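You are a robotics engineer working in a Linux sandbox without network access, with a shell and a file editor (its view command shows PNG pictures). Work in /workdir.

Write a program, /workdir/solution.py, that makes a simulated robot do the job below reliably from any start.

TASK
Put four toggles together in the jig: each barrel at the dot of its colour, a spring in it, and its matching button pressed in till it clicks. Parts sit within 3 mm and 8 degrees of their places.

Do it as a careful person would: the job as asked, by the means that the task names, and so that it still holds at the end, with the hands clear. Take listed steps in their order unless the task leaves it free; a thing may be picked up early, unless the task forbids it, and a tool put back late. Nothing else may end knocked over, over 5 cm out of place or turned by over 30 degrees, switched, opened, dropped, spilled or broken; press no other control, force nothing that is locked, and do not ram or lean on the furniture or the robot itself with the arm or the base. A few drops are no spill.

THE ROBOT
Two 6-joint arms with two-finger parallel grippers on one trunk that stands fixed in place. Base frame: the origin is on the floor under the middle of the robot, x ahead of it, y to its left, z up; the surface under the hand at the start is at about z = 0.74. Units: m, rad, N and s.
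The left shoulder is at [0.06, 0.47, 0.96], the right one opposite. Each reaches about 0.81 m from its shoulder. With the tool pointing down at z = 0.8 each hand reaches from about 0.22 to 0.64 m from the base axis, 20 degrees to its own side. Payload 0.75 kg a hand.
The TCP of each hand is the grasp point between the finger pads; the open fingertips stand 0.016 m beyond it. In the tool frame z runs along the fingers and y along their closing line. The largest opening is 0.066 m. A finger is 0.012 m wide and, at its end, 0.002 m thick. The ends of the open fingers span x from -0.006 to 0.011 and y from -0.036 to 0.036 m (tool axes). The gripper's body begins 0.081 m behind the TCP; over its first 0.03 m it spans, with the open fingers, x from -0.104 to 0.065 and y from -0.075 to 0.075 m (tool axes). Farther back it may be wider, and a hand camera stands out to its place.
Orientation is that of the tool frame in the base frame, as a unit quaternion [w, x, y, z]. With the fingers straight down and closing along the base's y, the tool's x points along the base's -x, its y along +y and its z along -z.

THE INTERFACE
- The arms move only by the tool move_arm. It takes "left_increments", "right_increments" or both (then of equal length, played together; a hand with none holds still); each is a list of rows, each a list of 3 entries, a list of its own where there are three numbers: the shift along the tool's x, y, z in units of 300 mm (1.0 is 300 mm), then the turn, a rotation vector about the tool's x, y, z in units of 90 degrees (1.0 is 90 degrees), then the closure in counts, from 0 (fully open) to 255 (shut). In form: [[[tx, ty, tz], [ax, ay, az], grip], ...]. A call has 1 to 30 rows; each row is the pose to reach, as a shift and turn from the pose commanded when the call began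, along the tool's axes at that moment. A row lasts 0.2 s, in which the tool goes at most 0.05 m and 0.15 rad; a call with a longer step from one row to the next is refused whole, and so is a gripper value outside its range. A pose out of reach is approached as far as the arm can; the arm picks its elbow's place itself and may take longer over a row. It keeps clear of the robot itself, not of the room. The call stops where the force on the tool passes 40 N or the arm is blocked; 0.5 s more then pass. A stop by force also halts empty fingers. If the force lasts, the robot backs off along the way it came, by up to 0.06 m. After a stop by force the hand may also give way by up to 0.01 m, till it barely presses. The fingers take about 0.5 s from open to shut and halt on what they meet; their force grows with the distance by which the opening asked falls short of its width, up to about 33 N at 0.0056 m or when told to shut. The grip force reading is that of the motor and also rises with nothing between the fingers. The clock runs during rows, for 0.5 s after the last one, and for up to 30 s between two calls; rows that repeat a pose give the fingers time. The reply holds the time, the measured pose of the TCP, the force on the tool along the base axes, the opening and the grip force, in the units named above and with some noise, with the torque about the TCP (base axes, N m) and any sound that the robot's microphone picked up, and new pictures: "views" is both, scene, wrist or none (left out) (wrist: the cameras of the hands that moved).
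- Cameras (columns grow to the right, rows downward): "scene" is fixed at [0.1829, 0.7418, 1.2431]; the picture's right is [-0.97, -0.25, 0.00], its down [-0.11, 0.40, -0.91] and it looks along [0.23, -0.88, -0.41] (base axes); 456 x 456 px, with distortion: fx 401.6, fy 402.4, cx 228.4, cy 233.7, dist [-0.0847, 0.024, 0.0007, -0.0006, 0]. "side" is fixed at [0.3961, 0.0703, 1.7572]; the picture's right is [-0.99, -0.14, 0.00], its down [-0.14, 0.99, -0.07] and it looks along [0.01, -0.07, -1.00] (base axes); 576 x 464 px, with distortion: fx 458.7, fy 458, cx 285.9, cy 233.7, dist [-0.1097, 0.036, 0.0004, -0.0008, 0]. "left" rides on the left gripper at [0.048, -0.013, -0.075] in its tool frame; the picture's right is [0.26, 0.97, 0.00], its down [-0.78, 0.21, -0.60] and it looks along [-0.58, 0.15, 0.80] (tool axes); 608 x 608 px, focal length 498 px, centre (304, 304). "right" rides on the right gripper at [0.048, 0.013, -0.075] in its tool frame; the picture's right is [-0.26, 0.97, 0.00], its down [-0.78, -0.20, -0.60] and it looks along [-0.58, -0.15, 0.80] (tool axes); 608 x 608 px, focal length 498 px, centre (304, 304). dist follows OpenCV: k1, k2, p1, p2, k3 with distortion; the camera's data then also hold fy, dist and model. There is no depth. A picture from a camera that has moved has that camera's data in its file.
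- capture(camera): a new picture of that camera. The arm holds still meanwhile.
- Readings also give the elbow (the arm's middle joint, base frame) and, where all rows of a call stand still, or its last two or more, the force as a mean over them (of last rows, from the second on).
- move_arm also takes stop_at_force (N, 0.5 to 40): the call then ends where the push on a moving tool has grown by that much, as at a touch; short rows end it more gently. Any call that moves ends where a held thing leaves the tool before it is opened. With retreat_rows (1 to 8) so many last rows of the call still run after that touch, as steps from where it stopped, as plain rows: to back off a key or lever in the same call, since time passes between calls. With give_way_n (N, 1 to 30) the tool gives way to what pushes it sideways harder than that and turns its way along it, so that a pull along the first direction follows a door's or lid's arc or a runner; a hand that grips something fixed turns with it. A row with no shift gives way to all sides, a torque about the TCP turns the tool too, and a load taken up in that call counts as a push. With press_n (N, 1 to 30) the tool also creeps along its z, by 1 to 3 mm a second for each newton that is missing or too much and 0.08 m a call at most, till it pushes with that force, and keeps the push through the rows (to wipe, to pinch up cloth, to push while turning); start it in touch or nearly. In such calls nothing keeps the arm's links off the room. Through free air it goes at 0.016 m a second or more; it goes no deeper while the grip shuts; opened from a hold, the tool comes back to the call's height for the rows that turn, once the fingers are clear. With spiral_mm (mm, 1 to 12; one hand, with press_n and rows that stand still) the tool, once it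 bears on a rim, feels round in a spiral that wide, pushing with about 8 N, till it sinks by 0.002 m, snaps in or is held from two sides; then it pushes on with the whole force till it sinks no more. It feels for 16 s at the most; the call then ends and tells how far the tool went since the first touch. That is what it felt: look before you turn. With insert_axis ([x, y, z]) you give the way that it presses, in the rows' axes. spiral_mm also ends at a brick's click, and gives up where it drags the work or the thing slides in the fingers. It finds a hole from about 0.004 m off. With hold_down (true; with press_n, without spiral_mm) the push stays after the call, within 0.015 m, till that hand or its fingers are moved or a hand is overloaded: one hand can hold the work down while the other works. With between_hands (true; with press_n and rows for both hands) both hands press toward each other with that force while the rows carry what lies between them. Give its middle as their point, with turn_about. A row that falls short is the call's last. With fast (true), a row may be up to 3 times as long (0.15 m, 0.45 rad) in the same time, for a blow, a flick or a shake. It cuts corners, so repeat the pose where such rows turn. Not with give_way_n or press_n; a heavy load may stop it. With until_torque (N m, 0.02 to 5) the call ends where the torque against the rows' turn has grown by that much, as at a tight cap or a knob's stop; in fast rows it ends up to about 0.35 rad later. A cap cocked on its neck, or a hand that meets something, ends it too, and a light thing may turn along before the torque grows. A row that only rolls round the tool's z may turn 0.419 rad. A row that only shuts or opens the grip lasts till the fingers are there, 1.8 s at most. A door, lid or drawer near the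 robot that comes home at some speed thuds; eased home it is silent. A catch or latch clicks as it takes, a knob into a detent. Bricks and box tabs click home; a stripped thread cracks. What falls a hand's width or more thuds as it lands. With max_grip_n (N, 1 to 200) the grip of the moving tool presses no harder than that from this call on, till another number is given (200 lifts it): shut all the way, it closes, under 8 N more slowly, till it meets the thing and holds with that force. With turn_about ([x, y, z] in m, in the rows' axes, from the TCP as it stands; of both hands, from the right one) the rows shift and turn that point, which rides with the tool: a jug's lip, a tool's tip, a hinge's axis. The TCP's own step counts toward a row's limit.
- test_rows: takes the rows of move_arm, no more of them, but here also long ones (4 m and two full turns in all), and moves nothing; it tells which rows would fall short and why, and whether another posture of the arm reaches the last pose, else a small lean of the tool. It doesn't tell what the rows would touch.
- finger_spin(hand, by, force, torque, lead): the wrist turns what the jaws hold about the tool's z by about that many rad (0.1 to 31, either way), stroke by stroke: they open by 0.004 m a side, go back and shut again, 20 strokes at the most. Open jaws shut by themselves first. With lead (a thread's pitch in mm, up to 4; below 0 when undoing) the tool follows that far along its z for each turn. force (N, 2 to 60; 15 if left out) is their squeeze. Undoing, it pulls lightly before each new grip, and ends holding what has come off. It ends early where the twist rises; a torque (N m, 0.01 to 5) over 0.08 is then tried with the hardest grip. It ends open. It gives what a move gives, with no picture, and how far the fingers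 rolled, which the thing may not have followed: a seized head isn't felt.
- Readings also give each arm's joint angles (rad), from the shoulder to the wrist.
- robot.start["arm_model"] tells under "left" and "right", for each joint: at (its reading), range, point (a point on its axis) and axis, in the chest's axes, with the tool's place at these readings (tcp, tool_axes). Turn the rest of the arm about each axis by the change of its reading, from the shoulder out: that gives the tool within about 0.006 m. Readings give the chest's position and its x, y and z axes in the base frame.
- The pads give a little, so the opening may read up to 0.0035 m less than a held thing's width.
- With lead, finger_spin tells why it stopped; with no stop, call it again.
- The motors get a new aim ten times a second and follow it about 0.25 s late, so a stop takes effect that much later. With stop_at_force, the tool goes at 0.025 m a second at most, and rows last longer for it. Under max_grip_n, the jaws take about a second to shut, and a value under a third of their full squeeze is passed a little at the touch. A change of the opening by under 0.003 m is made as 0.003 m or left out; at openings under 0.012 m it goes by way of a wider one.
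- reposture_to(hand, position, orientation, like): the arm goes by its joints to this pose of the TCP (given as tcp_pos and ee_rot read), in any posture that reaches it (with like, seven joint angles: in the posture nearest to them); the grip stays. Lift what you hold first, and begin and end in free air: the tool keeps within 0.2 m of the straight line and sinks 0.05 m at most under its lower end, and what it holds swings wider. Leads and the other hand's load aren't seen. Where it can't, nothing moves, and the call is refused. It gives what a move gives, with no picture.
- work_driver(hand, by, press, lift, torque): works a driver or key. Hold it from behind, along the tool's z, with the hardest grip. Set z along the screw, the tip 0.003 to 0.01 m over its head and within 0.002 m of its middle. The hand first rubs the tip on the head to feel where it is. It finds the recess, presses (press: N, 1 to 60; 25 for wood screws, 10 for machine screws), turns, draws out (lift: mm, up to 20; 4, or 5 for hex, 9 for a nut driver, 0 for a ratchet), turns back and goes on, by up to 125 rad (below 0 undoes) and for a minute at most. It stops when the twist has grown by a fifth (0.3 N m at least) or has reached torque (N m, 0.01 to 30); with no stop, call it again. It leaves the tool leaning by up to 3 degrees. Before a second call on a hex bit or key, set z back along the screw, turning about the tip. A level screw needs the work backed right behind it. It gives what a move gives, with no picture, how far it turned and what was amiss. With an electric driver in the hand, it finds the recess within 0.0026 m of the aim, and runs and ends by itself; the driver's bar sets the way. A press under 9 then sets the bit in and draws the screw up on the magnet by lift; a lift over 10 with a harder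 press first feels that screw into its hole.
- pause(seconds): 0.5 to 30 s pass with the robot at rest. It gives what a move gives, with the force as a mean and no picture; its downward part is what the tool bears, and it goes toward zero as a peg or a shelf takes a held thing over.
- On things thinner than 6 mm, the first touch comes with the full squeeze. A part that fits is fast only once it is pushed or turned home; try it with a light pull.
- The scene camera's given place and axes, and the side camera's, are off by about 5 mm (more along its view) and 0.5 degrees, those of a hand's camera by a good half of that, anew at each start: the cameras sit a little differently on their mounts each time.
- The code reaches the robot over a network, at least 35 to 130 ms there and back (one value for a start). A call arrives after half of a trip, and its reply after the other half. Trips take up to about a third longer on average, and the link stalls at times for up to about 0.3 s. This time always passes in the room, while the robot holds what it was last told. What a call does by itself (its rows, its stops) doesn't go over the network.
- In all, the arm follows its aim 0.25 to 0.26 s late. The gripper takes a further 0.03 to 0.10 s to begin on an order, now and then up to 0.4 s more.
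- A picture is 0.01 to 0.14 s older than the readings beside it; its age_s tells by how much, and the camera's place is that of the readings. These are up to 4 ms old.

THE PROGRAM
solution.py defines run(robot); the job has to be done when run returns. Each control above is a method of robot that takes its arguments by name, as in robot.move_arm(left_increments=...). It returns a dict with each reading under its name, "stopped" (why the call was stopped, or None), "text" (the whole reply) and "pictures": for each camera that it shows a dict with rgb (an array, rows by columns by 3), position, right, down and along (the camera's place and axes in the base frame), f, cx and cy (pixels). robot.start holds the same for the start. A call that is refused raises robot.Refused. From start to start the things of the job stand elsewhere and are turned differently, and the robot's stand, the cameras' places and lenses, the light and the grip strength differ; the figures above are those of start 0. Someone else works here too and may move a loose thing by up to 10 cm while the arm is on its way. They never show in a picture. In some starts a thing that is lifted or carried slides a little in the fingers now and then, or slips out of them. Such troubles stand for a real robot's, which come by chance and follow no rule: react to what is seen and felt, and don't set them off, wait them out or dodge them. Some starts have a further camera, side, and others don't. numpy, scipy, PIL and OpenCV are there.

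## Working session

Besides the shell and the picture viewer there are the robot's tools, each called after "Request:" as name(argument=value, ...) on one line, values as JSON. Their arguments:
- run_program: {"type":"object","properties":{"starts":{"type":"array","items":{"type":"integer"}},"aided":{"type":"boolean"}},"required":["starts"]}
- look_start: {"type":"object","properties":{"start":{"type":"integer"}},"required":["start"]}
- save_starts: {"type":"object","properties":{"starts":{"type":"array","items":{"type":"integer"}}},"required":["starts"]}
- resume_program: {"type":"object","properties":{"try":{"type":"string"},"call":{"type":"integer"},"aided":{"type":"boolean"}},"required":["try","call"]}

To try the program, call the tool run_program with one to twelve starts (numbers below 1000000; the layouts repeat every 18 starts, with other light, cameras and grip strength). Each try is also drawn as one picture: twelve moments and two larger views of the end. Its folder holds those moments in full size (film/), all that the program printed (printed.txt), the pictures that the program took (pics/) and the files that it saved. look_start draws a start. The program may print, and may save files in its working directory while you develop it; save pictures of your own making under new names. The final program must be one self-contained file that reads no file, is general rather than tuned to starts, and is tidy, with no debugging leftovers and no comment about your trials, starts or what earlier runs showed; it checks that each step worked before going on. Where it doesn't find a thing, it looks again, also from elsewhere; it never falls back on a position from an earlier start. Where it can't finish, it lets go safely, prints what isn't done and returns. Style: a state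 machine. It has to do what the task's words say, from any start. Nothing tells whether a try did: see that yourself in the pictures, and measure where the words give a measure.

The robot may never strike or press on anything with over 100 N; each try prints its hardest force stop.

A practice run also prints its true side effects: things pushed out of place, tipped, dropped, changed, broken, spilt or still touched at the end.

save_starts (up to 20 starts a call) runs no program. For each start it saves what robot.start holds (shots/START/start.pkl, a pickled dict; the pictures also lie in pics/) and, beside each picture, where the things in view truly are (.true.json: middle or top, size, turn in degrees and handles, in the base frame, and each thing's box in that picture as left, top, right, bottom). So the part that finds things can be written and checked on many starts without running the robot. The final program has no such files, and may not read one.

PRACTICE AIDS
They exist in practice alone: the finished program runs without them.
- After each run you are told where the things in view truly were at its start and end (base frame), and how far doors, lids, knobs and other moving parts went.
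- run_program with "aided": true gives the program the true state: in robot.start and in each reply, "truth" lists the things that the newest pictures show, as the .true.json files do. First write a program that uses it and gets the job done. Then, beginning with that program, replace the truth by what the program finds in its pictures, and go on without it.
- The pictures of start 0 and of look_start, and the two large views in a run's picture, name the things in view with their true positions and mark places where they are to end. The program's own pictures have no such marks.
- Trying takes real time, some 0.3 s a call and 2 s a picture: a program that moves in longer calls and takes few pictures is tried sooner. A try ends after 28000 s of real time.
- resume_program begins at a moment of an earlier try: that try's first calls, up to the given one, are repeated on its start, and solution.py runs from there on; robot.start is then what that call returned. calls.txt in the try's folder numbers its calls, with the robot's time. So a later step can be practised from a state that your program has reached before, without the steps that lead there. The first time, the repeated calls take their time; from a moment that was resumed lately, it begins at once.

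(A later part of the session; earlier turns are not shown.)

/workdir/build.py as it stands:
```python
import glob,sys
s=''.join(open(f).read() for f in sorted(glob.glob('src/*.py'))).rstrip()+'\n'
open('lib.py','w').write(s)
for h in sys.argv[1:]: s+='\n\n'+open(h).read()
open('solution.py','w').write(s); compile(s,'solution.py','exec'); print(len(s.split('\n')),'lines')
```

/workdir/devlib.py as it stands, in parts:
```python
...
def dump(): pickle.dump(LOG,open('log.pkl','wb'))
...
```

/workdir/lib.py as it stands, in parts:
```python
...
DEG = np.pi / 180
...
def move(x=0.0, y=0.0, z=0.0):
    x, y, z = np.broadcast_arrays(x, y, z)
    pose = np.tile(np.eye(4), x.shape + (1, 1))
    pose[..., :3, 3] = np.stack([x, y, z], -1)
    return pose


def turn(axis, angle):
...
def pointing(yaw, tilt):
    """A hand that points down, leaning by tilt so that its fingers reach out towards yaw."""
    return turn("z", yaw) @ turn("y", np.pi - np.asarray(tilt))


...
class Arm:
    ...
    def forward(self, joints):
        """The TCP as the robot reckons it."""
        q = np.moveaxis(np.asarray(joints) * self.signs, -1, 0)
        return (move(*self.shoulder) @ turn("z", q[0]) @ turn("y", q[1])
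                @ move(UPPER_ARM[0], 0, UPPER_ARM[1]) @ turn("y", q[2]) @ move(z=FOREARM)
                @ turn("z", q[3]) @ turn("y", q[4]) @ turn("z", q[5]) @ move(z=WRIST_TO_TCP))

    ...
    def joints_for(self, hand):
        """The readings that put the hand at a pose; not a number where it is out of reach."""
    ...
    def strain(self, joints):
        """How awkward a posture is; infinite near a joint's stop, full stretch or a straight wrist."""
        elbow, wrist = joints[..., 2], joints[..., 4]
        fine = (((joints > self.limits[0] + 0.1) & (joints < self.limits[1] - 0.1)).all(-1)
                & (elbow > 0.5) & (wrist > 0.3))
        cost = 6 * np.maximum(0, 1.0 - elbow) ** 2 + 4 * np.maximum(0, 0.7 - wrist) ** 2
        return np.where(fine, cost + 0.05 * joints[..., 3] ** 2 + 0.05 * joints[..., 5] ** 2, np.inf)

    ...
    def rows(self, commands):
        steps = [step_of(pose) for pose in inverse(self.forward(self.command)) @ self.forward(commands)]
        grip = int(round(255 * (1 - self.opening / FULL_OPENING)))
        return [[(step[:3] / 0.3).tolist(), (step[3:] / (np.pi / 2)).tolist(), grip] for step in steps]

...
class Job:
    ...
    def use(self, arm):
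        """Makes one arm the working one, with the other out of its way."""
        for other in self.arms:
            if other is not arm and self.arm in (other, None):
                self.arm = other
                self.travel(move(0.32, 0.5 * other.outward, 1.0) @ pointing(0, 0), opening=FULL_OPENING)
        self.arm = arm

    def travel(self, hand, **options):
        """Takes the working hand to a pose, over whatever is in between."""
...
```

Request:
run_program(starts=[16,17,914,917,919,909], aided=true)

```text
start 16: the program ran to its end; ended at 1051 s after 529 calls; force stops 0; side effects: none; picture: runs/017_start16/film.png
truly, at the start (base frame, m): red toggle barrel middle [0.283, 0.127, 0.757], turned 9.0 degrees; toggle spring middle [0.323, 0.066, 0.753], turned -96.0 degrees; yellow toggle barrel middle [0.227, 0.161, 0.757], turned -27.0 degrees; toggle spring middle [0.319, 0.031, 0.753], turned -96.0 degrees; green toggle barrel middle [0.332, 0.171, 0.757], turned -69.0 degrees; toggle spring middle [0.315, -0.005, 0.753], turned -96.0 degrees; blue toggle barrel middle [0.337, 0.124, 0.757], turned -71.0 degrees; toggle spring middle [0.311, -0.041, 0.753], turned -96.0 degrees; red toggle button middle [0.238, -0.2, 0.759], turned -76.0 degrees; yellow toggle button middle [0.273, -0.142, 0.759], turned -76.0 degrees; green toggle button middle [0.226, -0.153, 0.759], turned -76.0 degrees; blue toggle button middle [0.285, -0.188, 0.759], turned -76.0 degrees; spring holder middle [0.317, 0.013, 0.744], turned -96.0 degrees; white cord reel middle [0.368, 0.37, 0.761], turned -90.0 degrees; button holder middle [0.256, -0.171, 0.745], turned -76.0 degrees; orange cord reel middle [0.429, 0.37, 0.761], turned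 -90.0 degrees
truly, at the end (base frame, m): red toggle barrel middle [0.437, 0.067, 0.765], turned 90.0 degrees; yellow toggle barrel middle [0.439, 0.016, 0.765], turned 90.0 degrees; green toggle barrel middle [0.439, -0.035, 0.765], turned 90.0 degrees; toggle spring middle [0.438, -0.087, 0.759], turned -64.0 degrees; blue toggle barrel middle [0.439, -0.087, 0.765], turned -90.0 degrees; toggle spring middle [0.439, 0.016, 0.759], turned -135.0 degrees; red toggle button middle [0.437, 0.067, 0.782], turned -88.0 degrees; yellow toggle button middle [0.439, 0.016, 0.782], turned -91.0 degrees; green toggle button middle [0.439, -0.035, 0.782], turned -89.0 degrees; blue toggle button middle [0.439, -0.087, 0.782], turned -90.0 degrees; bell cord end middle [0.535, -0.282, 0.747], turned 10.0 degrees; oval cord lock middle [0.4, -0.282, 0.746], turned -160.0 degrees; toggle leaflet middle [0.706, -0.069, 0.873], turned -97.0 degrees; strap slider middle [0.47, -0.338, 0.745], turned -10.0 degrees; spring holder middle [0.317, 0.013, 0.744], turned -96.0 degrees; button holder middle [0.255, -0.17, 0.745], turned -76.0 degrees
real 643 cpu 119 MB 332 ba1:survey | bu2:survey | bu3:examine | bu3:survey | bu3:examine | bu3:survey | bu3:examine | bu3:survey | LIMIT

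start 17: the program ran to its end; ended at 939 s after 431 calls; force stops 0; side effects: none; picture: runs/017_start17/film.png
truly, at the start (base frame, m): red toggle barrel middle [0.518, 0.089, 0.757], turned -2.0 degrees; toggle spring middle [0.315, -0.091, 0.753], turned -102.0 degrees; yellow toggle barrel middle [0.308, 0.079, 0.757], turned -81.0 degrees; toggle spring middle [0.308, -0.127, 0.753], turned -102.0 degrees; green toggle barrel middle [0.384, -0.007, 0.757], turned -111.0 degrees; toggle spring middle [0.3, -0.162, 0.753], turned -102.0 degrees; blue toggle barrel middle [0.339, 0.015, 0.757], turned -129.0 degrees; toggle spring middle [0.293, -0.197, 0.753], turned -102.0 degrees; red toggle button middle [0.395, -0.3, 0.759], turned -109.0 degrees; yellow toggle button middle [0.456, -0.271, 0.759], turned -109.0 degrees; green toggle button middle [0.411, -0.255, 0.759], turned -109.0 degrees; blue toggle button middle [0.44, -0.316, 0.759], turned -109.0 degrees; button holder middle [0.425, -0.285, 0.745], turned -109.0 degrees; strap buckle middle [0.31, -0.382, 0.746], turned -82.0 degrees; oval cord lock middle [0.45, -0.382, 0.746], turned -160.0 degrees; spring holder middle [0.304, -0.144, 0.744], turned -102.0 degrees
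truly, at the end (base frame, m): red toggle barrel middle [0.488, -0.032, 0.765], turned -89.0 degrees; yellow toggle barrel middle [0.487, -0.084, 0.765], turned -90.0 degrees; green toggle barrel middle [0.487, -0.137, 0.765], turned -90.0 degrees; toggle spring middle [0.488, -0.032, 0.759], turned -133.0 degrees; blue toggle barrel middle [0.487, -0.188, 0.765], turned 90.0 degrees; toggle spring middle [0.488, -0.084, 0.759], turned -137.0 degrees; red toggle button middle [0.488, -0.032, 0.782], turned -88.0 degrees; yellow toggle button middle [0.456, -0.271, 0.759], turned -109.0 degrees; green toggle button middle [0.411, -0.255, 0.759], turned -109.0 degrees; blue toggle button middle [0.44, -0.316, 0.759], turned -109.0 degrees; red cord reel middle [0.541, 0.27, 0.761], turned -90.0 degrees; orange cord reel middle [0.479, 0.27, 0.761], turned -90.0 degrees; black cord reel middle [0.602, 0.27, 0.761], turned -90.0 degrees; white cord reel middle [0.418, 0.27, 0.761], turned -90.0 degrees; reel holder middle [0.51, 0.35, 0.762], turned 0.0 degrees; green shorts middle [0.775, 0.259, 0.762], its own corners (two of the hem, then the upper outer ends) [[0.752, 0.203, 0.742], [0.757, 0.312, 0.741], [0.78, 0.306, 0.755], [0.802, 0.298, 0.741]], the middle of its top edge [0.76, 0.345, 0.764], 28% lying open
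real 611 cpu 155 MB 342 ba1:survey | bu0:examine | bu0:survey | bu0:examine | bu0:survey | bu0:examine | bu0:survey | bu0:examine | bu0:survey | LIMIT

start 914: the program ran to its end; ended at 880 s after 464 calls; force stops 0; side effects: none; picture: runs/017_start914/film.png
truly, at the start (base frame, m): red toggle barrel middle [0.477, 0.202, 0.757], turned -103.0 degrees; toggle spring middle [0.279, 0.097, 0.753], turned -102.0 degrees; yellow toggle barrel middle [0.22, 0.209, 0.757], turned 90.0 degrees; toggle spring middle [0.272, 0.062, 0.753], turned -102.0 degrees; green toggle barrel middle [0.316, 0.175, 0.757], turned -82.0 degrees; toggle spring middle [0.264, 0.027, 0.753], turned -102.0 degrees; blue toggle barrel middle [0.275, 0.215, 0.757], turned 8.0 degrees; toggle spring middle [0.257, -0.008, 0.753], turned -102.0 degrees; red toggle button middle [0.289, -0.124, 0.759], turned -113.0 degrees; yellow toggle button middle [0.352, -0.099, 0.759], turned -113.0 degrees; green toggle button middle [0.308, -0.08, 0.759], turned -113.0 degrees; blue toggle button middle [0.334, -0.143, 0.759], turned -113.0 degrees; button holder middle [0.321, -0.111, 0.745], turned -113.0 degrees; spring holder middle [0.268, 0.044, 0.744], turned -102.0 degrees; white cord reel middle [0.368, 0.42, 0.761], turned -90.0 degrees; orange cord reel middle [0.429, 0.42, 0.761], turned -90.0 degrees
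truly, at the end (base frame, m): red toggle barrel middle [0.439, 0.117, 0.765], turned -90.0 degrees; yellow toggle barrel middle [0.438, 0.065, 0.765], turned -91.0 degrees; green toggle barrel middle [0.438, 0.013, 0.765], turned -90.0 degrees; blue toggle barrel middle [0.438, -0.037, 0.765], turned -90.0 degrees; toggle spring middle [0.438, -0.037, 0.759], turned -75.0 degrees; red toggle button middle [0.439, 0.117, 0.782], turned -90.0 degrees; yellow toggle button middle [0.438, 0.065, 0.782], turned -92.0 degrees; green toggle button middle [0.438, 0.013, 0.782], turned -91.0 degrees; blue toggle button middle [0.438, -0.037, 0.782], turned -90.0 degrees; sample case middle [0.33, -0.46, 0.75], turned -90.0 degrees; white cord reel middle [0.368, 0.42, 0.761], turned -90.0 degrees; orange cord reel middle [0.429, 0.42, 0.761], turned -90.0 degrees; reel holder middle [0.46, 0.5, 0.762], turned 0.0 degrees; sample case lid middle [0.502, -0.46, 0.764], turned -90.0 degrees; red cord reel middle [0.491, 0.42, 0.761], turned -90.0 degrees; folded green shorts middle [0.447, 0.663, 0.763], turned -89.0 degrees
real 521 cpu 49 MB 333 All four toggles are put together.

start 917: the program ran to its end; ended at 754 s after 407 calls; force stops 0; side effects: none; picture: runs/017_start917/film.png
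truly, at the start (base frame, m): red toggle barrel middle [0.519, 0.089, 0.757], turned -2.0 degrees; toggle spring middle [0.315, -0.092, 0.753], turned -102.0 degrees; yellow toggle barrel middle [0.308, 0.079, 0.757], turned -81.0 degrees; toggle spring middle [0.308, -0.127, 0.753], turned -102.0 degrees; green toggle barrel middle [0.384, -0.007, 0.757], turned -111.0 degrees; toggle spring middle [0.3, -0.162, 0.753], turned -102.0 degrees; blue toggle barrel middle [0.339, 0.015, 0.757], turned -129.0 degrees; toggle spring middle [0.293, -0.197, 0.753], turned -102.0 degrees; red toggle button middle [0.395, -0.3, 0.759], turned -109.0 degrees; yellow toggle button middle [0.456, -0.271, 0.759], turned -109.0 degrees; green toggle button middle [0.411, -0.255, 0.759], turned -109.0 degrees; blue toggle button middle [0.44, -0.316, 0.759], turned -109.0 degrees; spring holder middle [0.304, -0.144, 0.744], turned -102.0 degrees; button holder middle [0.425, -0.286, 0.745], turned -109.0 degrees; strap buckle middle [0.31, -0.382, 0.746], turned -82.0 degrees; oval cord lock middle [0.45, -0.382, 0.746], turned -160.0 degrees
truly, at the end (base frame, m): red toggle barrel middle [0.488, -0.032, 0.765], turned -90.0 degrees; toggle spring middle [0.488, -0.136, 0.759], turned -75.0 degrees; yellow toggle barrel middle [0.488, -0.084, 0.765], turned -90.0 degrees; toggle spring middle [0.489, -0.188, 0.759], turned -14.0 degrees; green toggle barrel middle [0.488, -0.136, 0.765], turned -90.0 degrees; toggle spring middle [0.488, -0.085, 0.759], turned -19.0 degrees; blue toggle barrel middle [0.488, -0.188, 0.765], turned 90.0 degrees; toggle spring middle [0.487, -0.032, 0.759], turned -146.0 degrees; red toggle button middle [0.488, -0.032, 0.782], turned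 -88.0 degrees; yellow toggle button middle [0.488, -0.084, 0.782], turned -90.0 degrees; green toggle button middle [0.488, -0.136, 0.782], turned -90.0 degrees; blue toggle button middle [0.488, -0.188, 0.782], turned -90.0 degrees; half-round ring middle [0.38, -0.438, 0.745], turned -105.0 degrees; strap buckle middle [0.31, -0.382, 0.746], turned -82.0 degrees; sample case middle [0.38, -0.61, 0.75], turned -90.0 degrees; folded green shorts middle [0.497, 0.513, 0.763], turned -89.0 degrees
real 448 cpu 42 MB 312 All four toggles are put together.

start 919: the program ran to its end; ended at 946 s after 472 calls; force stops 0; side effects: none; picture: runs/017_start919/film.png
truly, at the start (base frame, m): red toggle barrel middle [0.594, 0.228, 0.757], turned 60.0 degrees; toggle spring middle [0.405, 0.106, 0.753], turned -89.0 degrees; yellow toggle barrel middle [0.413, 0.233, 0.757], turned 178.0 degrees; toggle spring middle [0.406, 0.07, 0.753], turned -89.0 degrees; green toggle barrel middle [0.315, 0.09, 0.757], turned -86.0 degrees; toggle spring middle [0.407, 0.034, 0.753], turned -89.0 degrees; blue toggle barrel middle [0.333, 0.034, 0.757], turned 96.0 degrees; toggle spring middle [0.408, -0.002, 0.753], turned -89.0 degrees; red toggle button middle [0.337, -0.129, 0.759], turned -122.0 degrees; yellow toggle button middle [0.403, -0.114, 0.759], turned -122.0 degrees; green toggle button middle [0.362, -0.088, 0.759], turned -122.0 degrees; blue toggle button middle [0.377, -0.154, 0.759], turned -122.0 degrees; button holder middle [0.37, -0.121, 0.745], turned -122.0 degrees; strap buckle middle [0.36, -0.232, 0.746], turned -82.0 degrees; oval cord lock middle [0.5, -0.232, 0.746], turned -160.0 degrees; half-round ring middle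 [0.43, -0.288, 0.745], turned -105.0 degrees
truly, at the end (base frame, m): red toggle barrel middle [0.538, 0.117, 0.765], turned 90.0 degrees; yellow toggle barrel middle [0.538, 0.065, 0.765], turned -90.0 degrees; green toggle barrel middle [0.538, 0.013, 0.765], turned 90.0 degrees; toggle spring middle [0.539, -0.038, 0.759], turned -89.0 degrees; blue toggle barrel middle [0.538, -0.038, 0.765], turned 90.0 degrees; red toggle button middle [0.538, 0.117, 0.782], turned -90.0 degrees; yellow toggle button middle [0.538, 0.065, 0.782], turned -90.0 degrees; green toggle button middle [0.538, 0.013, 0.782], turned -91.0 degrees; blue toggle button middle [0.538, -0.038, 0.782], turned -91.0 degrees; sample case middle [0.43, -0.46, 0.75], turned -90.0 degrees; white cord reel middle [0.468, 0.42, 0.761], turned -90.0 degrees; orange cord reel middle [0.529, 0.42, 0.761], turned -90.0 degrees; half-round ring middle [0.43, -0.288, 0.745], turned -105.0 degrees; reel holder middle [0.56, 0.5, 0.762], turned 0.0 degrees; folded green shorts middle [0.547, 0.663, 0.763], turned -89.0 degrees; red cord reel middle [0.591, 0.42, 0.761], turned -90.0 degrees
real 549 cpu 77 MB 327 ba2:survey | All four toggles are put together.

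start 909: the program ran to its end; ended at 766 s after 416 calls; force stops 0; side effects: none; picture: runs/017_start909/film.png
truly, at the start (base frame, m): red toggle barrel middle [0.472, 0.015, 0.757], turned -126.0 degrees; toggle spring middle [0.376, -0.109, 0.753], turned -96.0 degrees; yellow toggle barrel middle [0.358, 0.049, 0.757], turned 44.0 degrees; toggle spring middle [0.373, -0.145, 0.753], turned -96.0 degrees; green toggle barrel middle [0.467, -0.082, 0.757], turned -80.0 degrees; toggle spring middle [0.369, -0.181, 0.753], turned -96.0 degrees; blue toggle barrel middle [0.401, -0.014, 0.757], turned 139.0 degrees; toggle spring middle [0.365, -0.216, 0.753], turned -96.0 degrees; red toggle button middle [0.369, -0.342, 0.759], turned -108.0 degrees; yellow toggle button middle [0.43, -0.312, 0.759], turned -108.0 degrees; green toggle button middle [0.384, -0.297, 0.759], turned -108.0 degrees; blue toggle button middle [0.415, -0.357, 0.759], turned -108.0 degrees; button holder middle [0.4, -0.327, 0.745], turned -108.0 degrees; spring holder middle [0.371, -0.163, 0.744], turned -96.0 degrees; strap buckle middle [0.36, -0.432, 0.746], turned -82.0 degrees; oval cord lock middle [0.5, -0.432, 0.746], turned -160.0 degrees
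truly, at the end (base frame, m): red toggle barrel middle [0.538, -0.082, 0.765], turned -90.0 degrees; yellow toggle barrel middle [0.538, -0.134, 0.765], turned -90.0 degrees; green toggle barrel middle [0.537, -0.186, 0.765], turned -90.0 degrees; blue toggle barrel middle [0.539, -0.238, 0.765], turned 90.0 degrees; red toggle button middle [0.538, -0.082, 0.782], turned 90.0 degrees; yellow toggle button middle [0.538, -0.134, 0.782], turned -90.0 degrees; green toggle button middle [0.537, -0.186, 0.782], turned -89.0 degrees; blue toggle button middle [0.539, -0.238, 0.782], turned -90.0 degrees; strap buckle middle [0.36, -0.432, 0.746], turned -82.0 degrees; half-round ring middle [0.43, -0.488, 0.745], turned -105.0 degrees; oval cord lock middle [0.5, -0.432, 0.746], turned -160.0 degrees; sample case middle [0.43, -0.66, 0.75], turned -90.0 degrees; button holder middle [0.4, -0.327, 0.745], turned -108.0 degrees; folded green shorts middle [0.546, 0.463, 0.763], turned -89.0 degrees; folded green shorts middle [0.533, 0.453, 0.747], turned -91.0 degrees; strap slider middle [0.57, -0.488, 0.745], turned -10.0 degrees
real 447 cpu 42 MB 289 All four toggles are put together.
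```

```bash
cd /workdir && sed -n '/== green button/,$p' runs/017_start16/trace.txt | cut -c1-170 | head -90; echo -------; sed -n '/== red button/,$p' runs/017_start17/trace.txt | cut -c1-170 | head -60
```

```text
== green button slot 2 right cost 1.1 yaw 10>0 tilt -0>-0 w23 
bu2:reach call 417 real 472
    locate green button [ 227.7 -151.7  759. ] y-75 t0 k5 s0.77 | err[ 1.7  1.3 -0. ] dy1 tt0
bu2:grasp call 418 real 474
    settle [0.2 0.6 1.2]
    locate green button [ 227.4 -151.5  759.2] y-75 t0 k5 s0.72 | err[1.4 1.5 0.2] dy1 tt0
bu2:carry call 425 real 481
    in_fingers d [ 0.9  0.3 -2.2  1.  -0.7  0.6] s1 w22.0 | err[0.7 2.3 1.4] dy-0 tt1
    locate green barrel [438.7 -33.3 765.2] y91 t0 k10 s0.89 | err[0.7 1.7 0.2] dy1 tt0
bu2:insert call 426 real 484
    settle [-0.2  0.2  0.8]
    in_fingers d [ 0.2  0.  -0.3 -0.1 -0.1  0.1] s1 w22.0 | err[0.3 2.9 1.1] dy-0 tt1
    lower F0 miss [-0.4  0.5  1.2] force [-0.1  0.8  1. ]
    lower F0 miss [-0.9 -0.   0.4] force [-1.1 -1.2  0.8]
    lower F0 miss [-0.8 -0.   1.9] force [0.5 0.6 0.5]
bu2:press call 433 real 492
    lower F4 miss [-0.4  0.5  2.3] force [-5.4 -5.8  8.2]
    ['heard: snap']
    lower F10 miss [-0.6  0.2 -0.5] force [ 3.1  2.3 15.2]
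bu2:verify call 438 real 496
    locate green toggle [438.5 -33.  782.4] y90 t0 k0 s0.87 | err[-0.5  2.   0.4] dy-1 tt0
== blue button slot 3 right cost 0.3 yaw 16>-0 tilt 5>5 w23 
bu3:reach call 442 real 499
    locate blue button [ 285.8 -185.9  759. ] y-74 t0 k5 s0.81 | err[ 0.8  1.1 -0. ] dy2 tt0
bu3:grasp call 443 real 501
    settle [-0.6  0.  -0.3]
    locate blue button [ 286.2 -185.7  759.2] y-73 t0 k5 s0.78 | err[1.2 1.3 0.2] dy3 tt0
bu3:carry call 449 real 508
    in_fingers d [ 0.7  0.4 -1.9  0.9 -0.7  1.6] s1 w22.0 | err[1.  2.8 1.4] dy0 tt0
    locate blue barrel [438.1 -86.1 765.3] y90 t0 k10 s0.90 | err[1.1 1.9 0.3] dy-0 tt0
bu3:insert call 450 real 510
    settle [0.2 0.  1.5]
    in_fingers d [ 0.2  0.  -0.4  0.   0.   0.2] s1 w22.0 | err[1.  1.9 1. ] dy0 tt2
    lower F0 miss [-0.3 -0.9  0.2] force [-1.1 -1.2  1.2]
    lower F0 miss [0.1 0.  1. ] force [0.  0.4 1.2]
    lower F0 miss [-0.1 -0.6  1.1] force [0.6 0.6 1.9]
bu3:press call 460 real 521
    lower F4 miss [1.3 0.3 1.7] force [-0.3  0.1  7.9]
    ['heard: snap']
    lower F10 miss [1.2 0.1 0.7] force [-2.1 -2.2 14.6]
bu3:verify call 465 real 525
    locate blue toggle [436.8 -84.8 782.3] y91 t0 k3 s0.86 | err[-2.2  2.2  0.3] dy1 tt0
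    locate blue toggle [438.8 -85.8 782.5] y90 t0 k0 s0.82 | err[-0.2  1.2  0.5] dy-0 tt0
    locate blue barrel [439.1 -85.4 765.1] y90 t0 k10 s0.73 | err[0.1 1.6 0.1] dy-0 tt0
    rim_share 1.00
    locate blue barrel [439.3 -85.3 765. ] y89 t0 k10 s0.69 | err[0.3 1.7 0. ] dy-1 tt0
    rim_share 1.00
    locate blue barrel [439.3 -85.2 765. ] y90 t0 k10 s0.72 | err[ 0.3  1.8 -0. ] dy0 tt0
    rim_share 1.00
bu3:examine call 475 real 535
    identify n3 blue button [439.1 -85.2 782.7] y90 t3 k0 s0.59 | err[0.1 1.8 0.7] dy-0 tt0
bu3:survey call 481 real 551
    take_stock bbu [487 -92] 0.55 L?
bu3:examine call 498 real 572
    identify n3 blue button [444.7 -90.  785.7] y-105 t42 k0 s0.31 | err[ 5.7 -3.   3.7] dy-15 tt0
bu3:survey call 505 real 595
    take_stock bbu [474 -92] 0.51 L?
bu3:examine call 522 real 620
    identify n3 blue button [440.  -85.5 782.9] y-92 t2 k0 s0.52 | err[1.  1.5 0.9] dy-2 tt0
bu3:survey call 529 real 642
-------
== red button slot 0 right cost 0.4 yaw -26>1 tilt 20>20 w23 
bu0:reach call 314 real 376
    locate red button [ 397.3 -300.5  759. ] y-109 t0 k5 s0.86 | err[0.4 0.  0. ] dy-1 tt0
bu0:grasp call 315 real 378
    settle [ 0.1  0.1 -0.3]
    locate red button [ 396.9 -300.1  759.4] y-109 t0 k5 s0.81 | err[0.  0.4 0.4] dy-0 tt0
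bu0:carry call 320 real 382
    in_fingers d [-0.2  0.1 -0.5  0.5 -1.5 -0. ] s1 w21.8 | err[0.5 0.2 0.7] dy-0 tt0
    locate red barrel [490.1 -32.1 765. ] y91 t0 k10 s0.90 | err[0.4 0.3 0. ] dy0 tt0
bu0:insert call 321 real 385
    settle [0.2 0.6 0.5]
    in_fingers d [ 0.9 -0.   3.4 -0.4  0.2  0.5] s1 w21.8 | err[-0.3 -0.1 -0.2] dy-1 tt1
    settle [-0.1 -0.5  0.2]
    in_fingers d [ 0.   0.  -0.  -0.1  0.  -0.1] s1 w21.8 | err[ 0.3  0.7 -0.1] dy-1 tt1
    lower F0 miss [ 0.1 -0.4 -0.5] force [-1.  -0.6  0.8]
    lower F0 miss [-0.  -0.3 -0.1] force [-0.9 -1.4  1.7]
    lower F0 miss [-0.5 -0.9 -1.7] force [-3.2 -1.9  1.2]
bu0:press call 339 real 405
    ['heard: snap']
    lower F4 miss [ 1.3  0.1 -0.1] force [ 2.6  4.  10.8]
bu0:verify call 343 real 408
    locate red toggle [487.1 -31.8 782. ] y90 t0 k3 s0.87 | err[-2.6  0.6  0. ] dy-2 tt0
    locate red toggle [489.2 -32.5 782.2] y91 t0 k0 s0.86 | err[-0.5 -0.1  0.2] dy-1 tt0
    locate red barrel [489.9 -31.9 765.1] y92 t0 k10 s0.74 | err[0.3 0.5 0.1] dy1 tt0
    rim_share 1.00
    locate red barrel [489.6 -32.5 765. ] y91 t0 k10 s0.73 | err[-0.1 -0.1 -0. ] dy-0 tt0
    rim_share 1.00
    locate red barrel [489.7 -31.9 765.1] y92 t0 k10 s0.74 | err[0.1 0.6 0.1] dy1 tt0
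    rim_share 1.00
bu0:examine call 353 real 418
    identify n3 red button [490.4 -32.1 782. ] y93 t3 k0 s0.57 | err[ 0.7  0.3 -0. ] dy1 tt0
bu0:survey call 359 real 433
    take_stock gbu [ 413 -255] 1.03; ybu [ 458 -272] 1.01; bbu [ 442 -317] 0.97; rbu [ 450 -388] 0.73?
bu0:examine call 376 real 464
    identify n3 red button [ 453.  -382.2  746.6] y-13 t72 k0 s0.66 | err[ -36.7 -349.8  -35.4] dy75 tt0
bu0:survey call 383 real 487
    take_stock bbu [ 442 -317] 1.06; ybu [ 458 -271] 1.06; gbu [ 412 -255] 1.04; rbu [ 449 -378] 0.88 L?
bu0:examine call 400 real 528
    identify n3 red button [ 453.4 -382.3  746.1] y-13 t74 k0 s0.67 | err[ -36.3 -349.9  -35.9] dy75 tt0
bu0:survey call 408 real 553
    take_stock ybu [ 458 -271] 1.10; bbu [ 442 -317] 1.05; gbu [ 412 -255] 0.94; rbu [545 281] 0.68 L?
bu0:examine call 425 real 590
    identify n3 red button [542.4 267.2 748. ] y-99 t69 k0 s0.64 | err[ 52.7 299.6 -34. ] dy-11 tt0
bu0:survey call 431 real 610
```

```bash
cd /workdir && grep -n -B12 -A6 'bu2:survey' runs/017_start16/trace.txt | cut -c1-170; grep -n -B3 -A6 'ba1:survey' runs/017_start16/trace.txt runs/017_start17/trace.txt -h | cut -c1-250; grep -H 'INTERRUPTED\|PRINT The' runs/01[1-7]*/trace.txt | cut -c1-220; grep -h 'locate.*button' runs/01[67]*/trace.txt | sed 's/.* s\([01]\.[0-9]*\) .*/\1/' | sort | uniq -c | head -12
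```

```text
237-    can_reach NO
238-    can_reach NO
239-    can_reach NO
240-    can_reach NO
241-    can_reach NO
242-    can_reach NO
243-    can_reach NO
244-    can_reach NO
245-    can_reach NO
246-    can_reach NO
247-    can_reach NO
248-    can_reach NO
249:bu2:survey call 384 real 436
250-    take_stock gbu [ 227 -150] 0.99; bbu [ 285 -185] 0.99
251-    can_reach NO
252-    can_reach NO
253-    can_reach NO
254-    can_reach NO
255-    can_reach NO
32-    rim_share 0.00
33-    locate yellow barrel [438.4  17.7 765. ] y90 t0 k10 s0.00 | err[ 211.4 -143.3    8. ] dy-63 tt0
34-    rim_share 0.00
35:ba1:survey call 76 real 90
36-    take_stock ssp [322  68] 1.06; ssp [311 -39] 1.01; yba [227 162] 1.01; bba [338 125] 1.01; ssp [319  32] 0.98; ybu [ 274 -139] 0.97; rbu [ 238 -197] 0.94; ssp [315  -3] 0.93; bbu [ 286 -186] 0.92; gba [332 172] 0.88; gbu [ 227 -151] 0.88
37-    can_reach NO
38-    can_reach NO
39-    can_reach NO
40-== yellow barrel slot 1 left cost 0.6 yaw -116>-0 tilt 25>25 w26 
41-ba1:reach call 99 real 141
--
36-== yellow barrel slot 1 right cost 0.2 yaw 9>0 tilt 20>20 w26 
37-ba1:reach call 98 real 118
38-    locate yellow barrel [310.4  79.  756.9] y-81 t0 k0 s0.00 | err[ 7.7 83.5 -0.1] dy3 tt0
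39:ba1:survey call 100 real 123
40-    take_stock yba [302  -5] 1.16; bba [340  14] 1.15; gbu [ 413 -255] 1.04; ssp [ 302 -163] 1.03; ybu [ 458 -271] 1.01; ssp [ 294 -198] 0.99; gba [386  -8] 0.99; ssp [ 310 -128] 0.97; bbu [ 442 -316] 0.97; ssp [317 -93] 0.96; rbu [ 397 -301] 0.92
41-== yellow barrel slot 1 right cost 0.2 yaw 6>0 tilt 15>15 w26 
42-ba1:reach call 120 real 183
43-    locate yellow barrel [302.6  -4.5 757.1] y-84 t0 k0 s0.96 | err[-0.   0.   0.1] dy0 tt0
44-ba1:grasp call 122 real 187
45-    settle [0.9 1.5 1.2]
runs/012_start4/trace.txt:INTERRUPTED ba1:insert stopped in row 7 (left hand): the held thing left the tool; the commanded pose is now the measured one [541.4  18.6 789.2] y-179 t145 ['time: 201.8', "left joints allow a 
runs/012_start4/trace.txt:PRINT The step 'insert' ended early: stopped in row 7 (left hand): the held thing left the tool; the commanded pose is now the measured one
runs/015_start10/trace.txt:PRINT The step 'press' ended early: row 1 steps farther than a row can; nothing moved
runs/015_start10/trace.txt:PRINT The step 'recover' ended early: row 1 steps farther than a row can; nothing moved
runs/015_start10/trace.txt:PRINT The step 'recover' ended early: row 1 steps farther than a row can; nothing moved
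runs/015_start10/trace.txt:PRINT The step 'recover' ended early: row 1 steps farther than a row can; nothing moved
runs/015_start10/trace.txt:PRINT The step 'recover' ended early: row 1 steps farther than a row can; nothing moved
runs/015_start10/trace.txt:PRINT The step 'recover' ended early: row 1 steps farther than a row can; nothing moved
runs/015_start10/trace.txt:PRINT The step 'recover' ended early: row 1 steps farther than a row can; nothing moved
runs/015_start10/trace.txt:PRINT The step 'recover' ended early: row 1 steps farther than a row can; nothing moved
runs/015_start10/trace.txt:PRINT The step 'recover' ended early: row 1 steps farther than a row can; nothing moved
runs/015_start10/trace.txt:PRINT The step 'recover' ended early: row 1 steps farther than a row can; nothing moved
runs/015_start10/trace.txt:PRINT The step 'recover' ended early: row 1 steps farther than a row can; nothing moved
runs/015_start10/trace.txt:PRINT The step 'recover' ended early: row 1 steps farther than a row can; nothing moved
runs/015_start10/trace.txt:PRINT The step 'recover' ended early: row 1 steps farther than a row can; nothing moved
runs/015_start10/trace.txt:PRINT The step 'recover' ended early: row 1 steps farther than a row can; nothing moved
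runs/015_start10/trace.txt:PRINT The step 'recover' ended early: row 1 steps farther than a row can; nothing moved
runs/015_start10/trace.txt:PRINT The step 'recover' ended early: row 1 steps farther than a row can; nothing moved
runs/015_start10/trace.txt:PRINT The step 'recover' ended early: row 1 steps farther than a row can; nothing moved
runs/015_start10/trace.txt:PRINT The step 'recover' ended early: row 1 steps farther than a row can; nothing moved
runs/015_start10/trace.txt:PRINT The step 'recover' ended early: row 1 steps farther than a row can; nothing moved
runs/015_start10/trace.txt:PRINT The step 'recover' ended early: row 1 steps farther than a row can; nothing moved
runs/015_start10/trace.txt:PRINT The step 'recover' ended early: row 1 steps farther than a row can; nothing moved
runs/015_start10/trace.txt:PRINT The step 'recover' ended early: row 1 steps farther than a row can; nothing moved
runs/015_start10/trace.txt:PRINT The step 'recover' ended early: row 1 steps farther than a row can; nothing moved
runs/015_start10/trace.txt:PRINT The step 'recover' ended early: row 1 steps farther than a row can; nothing moved
runs/015_start10/trace.txt:PRINT The step 'recover' ended early: row 1 steps farther than a row can; nothing moved
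runs/015_start10/trace.txt:PRINT The step 'recover' ended early: row 1 steps farther than a row can; nothing moved
runs/015_start10/trace.txt:PRINT The step 'recover' ended early: row 1 steps farther than a row can; nothing moved
runs/015_start10/trace.txt:PRINT The step 'recover' ended early: row 1 steps farther than a row can; nothing moved
runs/015_start10/trace.txt:PRINT The step 'recover' ended early: row 1 steps farther than a row can; nothing moved
runs/015_start10/trace.txt:PRINT The step 'recover' ended early: row 1 steps farther than a row can; nothing moved
      1 0.72
      1 0.75
      1 0.76
      2 0.77
      3 0.78
      5 0.79
      3 0.80
     13 0.81
     10 0.82
     15 0.83
      9 0.84
     11 0.85
```

```bash
cd /workdir && grep -v '^    \(settle\|lower\|locate\|in_f\|rim\|steel\|\[\)' runs/017_start16/trace.txt | cut -c1-150 | uniq -c | grep -v ':\(grasp\|carry\|insert\|verify\|press\|reach\)' ; grep -c 'can_reach NO' runs/01[1-7]*/trace.txt | grep -v ':0' | tr '\n' ' '; grep -rh -i 'short' runs/00*/printed.txt | cut -c1-300 | sort | uniq -c | sort -rn | head -20
```

```text
      1 calibrate call 0 real 0
      1     can_reach NO
      1     calibrate left n6 0.20 off [ 0.3  0.3  0.2 -2.  -0.7  0.6] base [-10.  -27.4   1. ]
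      1     can_reach NO
      1     calibrate right n6 0.20 off [ 2.6  0.1  0.3  2.1 -1.2  2.2] base [  7.6 -49.5   3.2]
      1     calibrate left n6 0.19 off [ 0.6  0.3  0.2 -2.  -0.7  0.6] base [-0.1  0.4  1. ]
      1     calibrate right n6 0.19 off [-0.4  0.1  0.3  2.1 -1.2  2.2] base [ 0.2 -0.6  3.2]
      1     take_stock rba [283 129] 1.04; ssp [315  -3] 1.04; ssp [319  32] 1.02; ssp [311 -38] 1.01; ssp [323  68] 1.00; bba [337 126] 0.99; rbu [ 238 -197]
      1     find_card 0.180 jig [438.3  -8.3 758. ] y-0 t0
      1 == red barrel slot 0 left cost 0.3 yaw -81>-0 tilt 10>10 w26 
      1 ba1:survey call 76 real 90
      1     take_stock ssp [322  68] 1.06; ssp [311 -39] 1.01; yba [227 162] 1.01; bba [338 125] 1.01; ssp [319  32] 0.98; ybu [ 274 -139] 0.97; rbu [ 238 -19
      3     can_reach NO
      1 == yellow barrel slot 1 left cost 0.6 yaw -116>-0 tilt 25>25 w26 
      1 == green barrel slot 2 left cost 0.9 yaw -161>-0 tilt 30>30 w26 
      1 == blue barrel slot 3 right cost 1.5 yaw 19>-0 tilt 40>40 w26 
      1 == spring slot 0 left cost 0.1 yaw -60>-90 tilt 10>10 w11 
      1 == spring slot 1 left cost 0.1 yaw -60>-90 tilt 15>15 w11 
      1 == spring slot 2 right cost 0.1 yaw 60>90 tilt 15>15 w11 
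      1 == spring slot 3 right cost 0.1 yaw 60>90 tilt 15>15 w11 
      1     can_reach NO
      1 == red button slot 0 right cost 1.6 yaw 103>90 tilt 35>35 w16 
      1 == yellow button slot 1 left cost 0.7 yaw -81>-90 tilt 25>25 w16 
     24     can_reach NO
      1 bu2:survey call 384 real 436
      1     take_stock gbu [ 227 -150] 0.99; bbu [ 285 -185] 0.99
     11     can_reach NO
      1 == green button slot 2 right cost 1.1 yaw 10>0 tilt -0>-0 w23 
      1 == blue button slot 3 right cost 0.3 yaw 16>-0 tilt 5>5 w23 
      1 bu3:examine call 475 real 535
      1     identify n3 blue button [439.1 -85.2 782.7] y90 t3 k0 s0.59 | err[0.1 1.8 0.7] dy-0 tt0
      1 bu3:survey call 481 real 551
      1     take_stock bbu [487 -92] 0.55 L?
      1 bu3:examine call 498 real 572
      1     identify n3 blue button [444.7 -90.  785.7] y-105 t42 k0 s0.31 | err[ 5.7 -3.   3.7] dy-15 tt0
      1 bu3:survey call 505 real 595
      1     take_stock bbu [474 -92] 0.51 L?
      1 bu3:examine call 522 real 620
      1     identify n3 blue button [440.  -85.5 782.9] y-92 t2 k0 s0.52 | err[1.  1.5 0.9] dy-2 tt0
      1 bu3:survey call 529 real 642
runs/011_start0/trace.txt:3 runs/011_start8/trace.txt:2 runs/012_start0/trace.txt:3 runs/012_start1/trace.txt:8 runs/012_start3/trace.txt:9 runs/012_start4/trace.txt:3 runs/012_start5/trace.txt:6 runs/014_start1/trace.txt:2 runs/014_start12/trace.txt:4 runs/014_start14/trace.txt:1 runs/014_start16/trace.txt:1 runs/015_start1/trace.txt:8 runs/015_start10/trace.txt:2 runs/015_start3/trace.txt:9 runs/015_start6/trace.txt:3 runs/016_start10/trace.txt:2 runs/016_start12/trace.txt:7 runs/016_start13/trace.txt:3 runs/016_start14/trace.txt:1 runs/017_start16/trace.txt:41 runs/017_start17/trace.txt:4 runs/017_start914/trace.txt:4 runs/017_start917/trace.txt:4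 runs/017_start919/trace.txt:8       1 {'stopped': None, 'text': 'left hand would fall short: row 1 (row 1: the arm is stretched; short by 0.376 m and 0.017 rad; no clear posture reaches the last pose from here)', 'left hand would fall short': 'row 1 (row 1: the arm is stretched; short by 0.376 m and 0.017 rad; no clear posture reaches t
      1 {'stopped': None, 'text': 'every row is in reach', 'every row is in reach': '', 'truth': [{'name': 'red toggle barrel', 'centre': [0.452, 0.139, 0.757], 'size': [0.026, 0.019, 0.034], 'yaw': 115.0, 'tilt': 0, 'foot_top_z': [0.74, 0.774]}, {'name': 'toggle spring', 'centre': [0.325, -0.007, 0.753], '
      1 {'stopped': None, 'text': "left hand would fall short: row 1 (row 1: the arm would meet the robot's body; short by 0.082 m and 0.0 rad; no clear posture reaches the last pose from here)", 'left hand would fall short': "row 1 (row 1: the arm would meet the robot's body; short by 0.082 m and 0.0 rad; 
      1 {'stopped': None, 'text': "left hand would fall short: row 1 (row 1: the arm would meet the robot's body; short by 0.081 m and 0.0 rad; no clear posture reaches the last pose from here)", 'left hand would fall short': "row 1 (row 1: the arm would meet the robot's body; short by 0.081 m and 0.0 rad; 
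      1 {'stopped': None, 'text': "left hand would fall short: row 1 (row 1: the arm would meet the robot's body; short by 0.071 m and 0.0 rad; no clear posture reaches the last pose from here)", 'left hand would fall short': "row 1 (row 1: the arm would meet the robot's body; short by 0.071 m and 0.0 rad; 
      1  44.4 ['left hand out of reach, approached as far as the arm can: row 1 (row 1: the arm would meet the other arm; short by 0.013 m and 0.017 rad)'] None
      1  34.9 ['left hand out of reach, approached as far as the arm can: row 2 (row 2: the arm would meet the other arm; short by 0.004 m and 0.0 rad)'] None
      1  33.7 ['left hand out of reach, approached as far as the arm can: row 1 (row 1: the arm would meet the other arm; short by 0.006 m and 0.0 rad)'] None
      1  32.1 ['left hand out of reach, approached as far as the arm can: row 1 (row 1: the arm would meet the other arm; short by 0.004 m and 0.0 rad)'] None
      1  30.6 ['left hand out of reach, approached as far as the arm can: row 1 (row 1: the arm would meet the other arm; short by 0.004 m and 0.0 rad)'] None
      1  29.0 ['left hand out of reach, approached as far as the arm can: row 1 (row 1: the arm would meet the other arm; short by 0.004 m and 0.0 rad)'] None
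      1  27.5 ['left hand out of reach, approached as far as the arm can: row 1 (row 1: the arm would meet the other arm; short by 0.004 m and 0.0 rad)'] None
      1  25.9 ['left hand out of reach, approached as far as the arm can: row 1 (row 1: the arm would meet the other arm; short by 0.003 m and 0.0 rad)'] None
      1  25.1 ['left hand out of reach, approached as far as the arm can: row 1 (row 1: the arm would meet the other arm; short by 0.006 m and 0.0 rad)'] None
      1  24.4 ['right hand out of reach, approached as far as the arm can: row 13 (row 13: the arm would meet the other arm; short by 0.01 m and 0.017 rad)'] None
      1   down [-1.8  0.2 37. ] 26.7 ['left hand out of reach, approached as far as the arm can: row 1 (row 1: the arm would meet the other arm; short by 0.006 m and 0.0 rad)'] None
      1   down [-1.7  0.1 37. ] 28.2 ['left hand out of reach, approached as far as the arm can: row 1 (row 1: the arm would meet the other arm; short by 0.006 m and 0.0 rad)'] None
      1   down [-1.5  0.1 37. ] 29.8 ['left hand out of reach, approached as far as the arm can: row 1 (row 1: the arm would meet the other arm; short by 0.005 m and 0.0 rad)'] None
      1   down [-1.4  0.1 35.3] 31.3 ['left hand out of reach, approached as far as the arm can: row 1 (row 1: the arm would meet the other arm; short by 0.005 m and 0.0 rad)'] None
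      1   down [-1.2 -0.  35.4] 33.0 ['left hand out of reach, approached as far as the arm can: row 1 (row 1: the arm would meet the other arm; short by 0.005 m and 0.0 rad)'] None
```

View /workdir/runs/017_start16/film.png

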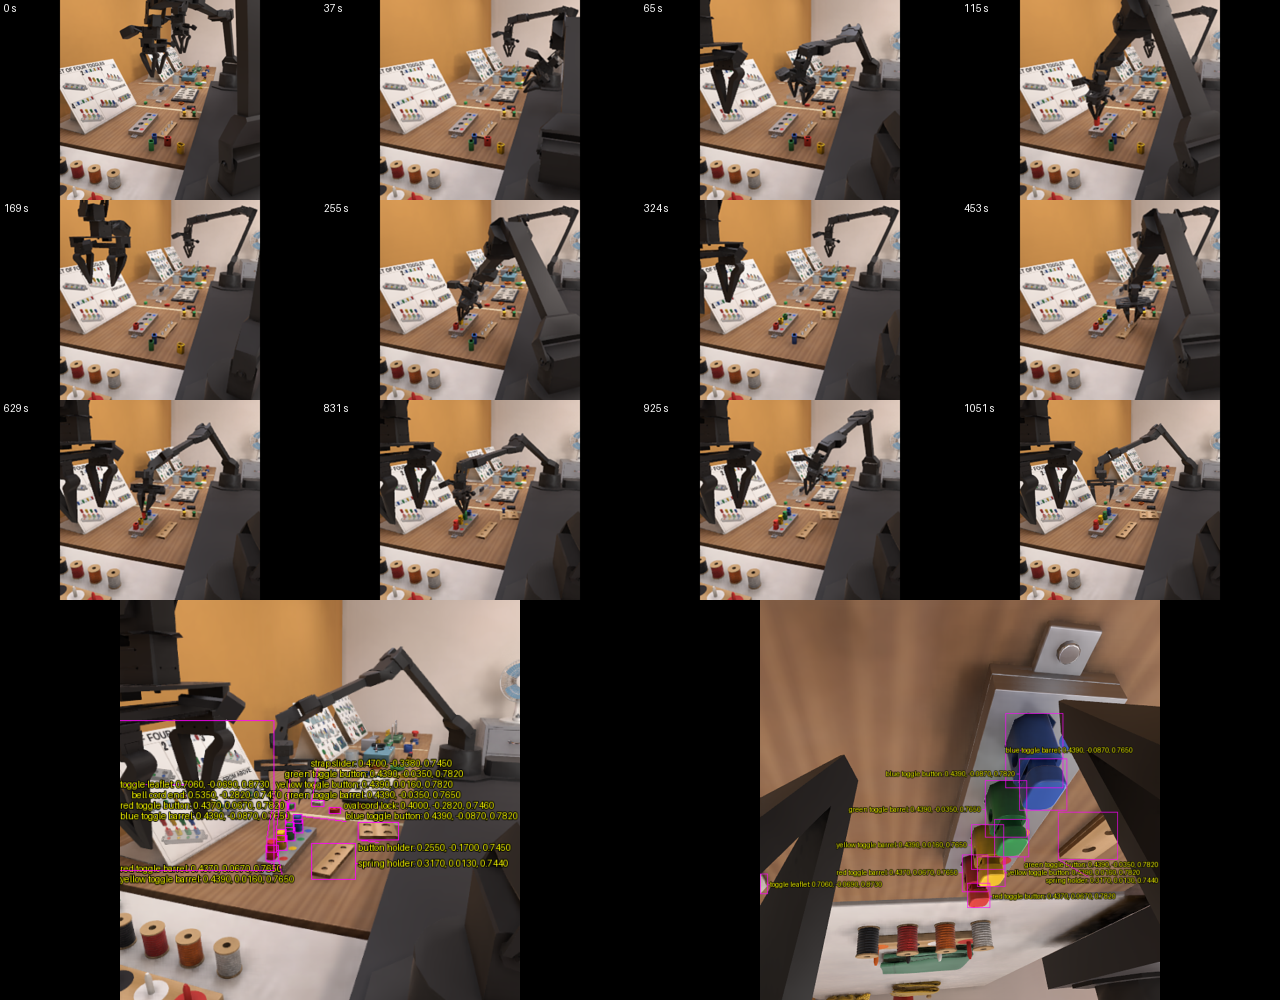

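```bash
cd /workdir && cat > h_probe.py <<'EOF'
import pickle as _pk
def run(robot):
    job=Job(robot); rng=np.random.default_rng(int(abs(robot.start['left_tcp_pos'][0])*1e4)); out=[]
    for arm in job.arms:
        job.use(arm); job.travel(move(.36,.15*arm.outward,.9)@pointing(-arm.outward*50*DEG,.1))
        n=0
        while n<450:
            h=move(rng.uniform(.15,.33),arm.outward*rng.uniform(-.12,.4),.745+.25*rng.uniform()**2.5)@pointing(rng.uniform(-180,180)*DEG,rng.uniform(-35,55)*DEG)@turn('x',rng.normal()*4*DEG)
            q=arm.joints_for(h)
            if not np.isfinite(arm.strain(q)): continue
            n+=1
            try: t=robot.test_rows(**{arm.side+'_increments':arm.rows(np.array([q]))})['text']
            except Exception as e: t='ERR '+str(e)
            out.append((arm.side,q,arm.forward(q),t))
    _pk.dump(dict(out=out,start={k:v for k,v in robot.start.items() if k!='pictures'}),open('probe.pkl','wb'))
EOF
python3 build.py h_probe.py
```

```text
1752 lines
```

Request:
run_program(starts=[16,3], aided=true)

```text
start 16: the program ran to its end; ended at 69 s after 906 calls; force stops 0; side effects: none; picture: runs/018_start16/film.png
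truly, at the start (base frame, m): red toggle barrel middle [0.283, 0.127, 0.757], turned 9.0 degrees; toggle spring middle [0.323, 0.066, 0.753], turned -96.0 degrees; yellow toggle barrel middle [0.227, 0.161, 0.757], turned -27.0 degrees; toggle spring middle [0.319, 0.031, 0.753], turned -96.0 degrees; green toggle barrel middle [0.332, 0.171, 0.757], turned -69.0 degrees; toggle spring middle [0.315, -0.005, 0.753], turned -96.0 degrees; blue toggle barrel middle [0.337, 0.124, 0.757], turned -71.0 degrees; toggle spring middle [0.311, -0.041, 0.753], turned -96.0 degrees; red toggle button middle [0.238, -0.2, 0.759], turned -76.0 degrees; yellow toggle button middle [0.273, -0.142, 0.759], turned -76.0 degrees; green toggle button middle [0.226, -0.153, 0.759], turned -76.0 degrees; blue toggle button middle [0.285, -0.188, 0.759], turned -76.0 degrees; spring holder middle [0.317, 0.013, 0.744], turned -96.0 degrees; white cord reel middle [0.368, 0.37, 0.761], turned -90.0 degrees; button holder middle [0.256, -0.171, 0.745], turned -76.0 degrees; orange cord reel middle [0.429, 0.37, 0.761], turned -90.0 degrees
truly, at the end (base frame, m): red toggle barrel middle [0.283, 0.127, 0.757], turned 9.0 degrees; toggle spring middle [0.323, 0.066, 0.753], turned -96.0 degrees; yellow toggle barrel middle [0.227, 0.161, 0.757], turned -27.0 degrees; toggle spring middle [0.319, 0.031, 0.753], turned -96.0 degrees; green toggle barrel middle [0.332, 0.171, 0.757], turned -69.0 degrees; toggle spring middle [0.315, -0.005, 0.753], turned -96.0 degrees; blue toggle barrel middle [0.337, 0.124, 0.757], turned -71.0 degrees; toggle spring middle [0.311, -0.041, 0.753], turned -96.0 degrees; red toggle button middle [0.238, -0.2, 0.759], turned -76.0 degrees; yellow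 toggle button middle [0.273, -0.142, 0.759], turned -76.0 degrees; green toggle button middle [0.226, -0.153, 0.759], turned -76.0 degrees; blue toggle button middle [0.285, -0.188, 0.759], turned -76.0 degrees; button holder middle [0.256, -0.171, 0.745], turned -76.0 degrees; oval cord lock middle [0.4, -0.282, 0.746], turned -160.0 degrees; strap buckle middle [0.26, -0.282, 0.746], turned -82.0 degrees; spring holder middle [0.317, 0.013, 0.744], turned -96.0 degrees

start 3: the program ran to its end; ended at 117 s after 906 calls; force stops 0; side effects: none; picture: runs/018_start3/film.png
truly, at the start (base frame, m): red toggle barrel middle [0.515, 0.113, 0.757], turned 89.0 degrees; toggle spring middle [0.244, 0.091, 0.753], turned -87.0 degrees; yellow toggle barrel middle [0.319, 0.242, 0.757], turned 79.0 degrees; toggle spring middle [0.246, 0.055, 0.753], turned -87.0 degrees; green toggle barrel middle [0.376, 0.217, 0.757], turned -100.0 degrees; toggle spring middle [0.247, 0.019, 0.753], turned -87.0 degrees; blue toggle barrel middle [0.254, 0.183, 0.757], turned -179.0 degrees; toggle spring middle [0.249, -0.017, 0.753], turned -87.0 degrees; red toggle button middle [0.302, -0.141, 0.759], turned -82.0 degrees; yellow toggle button middle [0.343, -0.087, 0.759], turned -82.0 degrees; green toggle button middle [0.295, -0.093, 0.759], turned -82.0 degrees; blue toggle button middle [0.349, -0.134, 0.759], turned -82.0 degrees; button holder middle [0.322, -0.114, 0.745], turned -82.0 degrees; oval cord lock middle [0.4, -0.232, 0.746], turned -160.0 degrees; orange cord reel middle [0.429, 0.42, 0.761], turned -90.0 degrees; half-round ring middle [0.33, -0.288, 0.745], turned -105.0 degrees
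truly, at the end (base frame, m): red toggle barrel middle [0.515, 0.113, 0.757], turned 89.0 degrees; toggle spring middle [0.244, 0.091, 0.753], turned -87.0 degrees; yellow toggle barrel middle [0.319, 0.242, 0.757], turned 79.0 degrees; toggle spring middle [0.246, 0.055, 0.753], turned -87.0 degrees; green toggle barrel middle [0.376, 0.217, 0.757], turned -100.0 degrees; toggle spring middle [0.247, 0.019, 0.753], turned -87.0 degrees; blue toggle barrel middle [0.254, 0.183, 0.757], turned -179.0 degrees; toggle spring middle [0.249, -0.017, 0.753], turned -87.0 degrees; red toggle button middle [0.302, -0.141, 0.759], turned -82.0 degrees; yellow toggle button middle [0.343, -0.087, 0.759], turned -82.0 degrees; green toggle button middle [0.295, -0.093, 0.759], turned -82.0 degrees; blue toggle button middle [0.349, -0.134, 0.759], turned -82.0 degrees; button holder middle [0.322, -0.114, 0.745], turned -82.0 degrees; oval cord lock middle [0.4, -0.232, 0.746], turned -160.0 degrees; strap buckle middle [0.26, -0.232, 0.746], turned -82.0 degrees; half-round ring middle [0.33, -0.288, 0.745], turned -105.0 degrees
```

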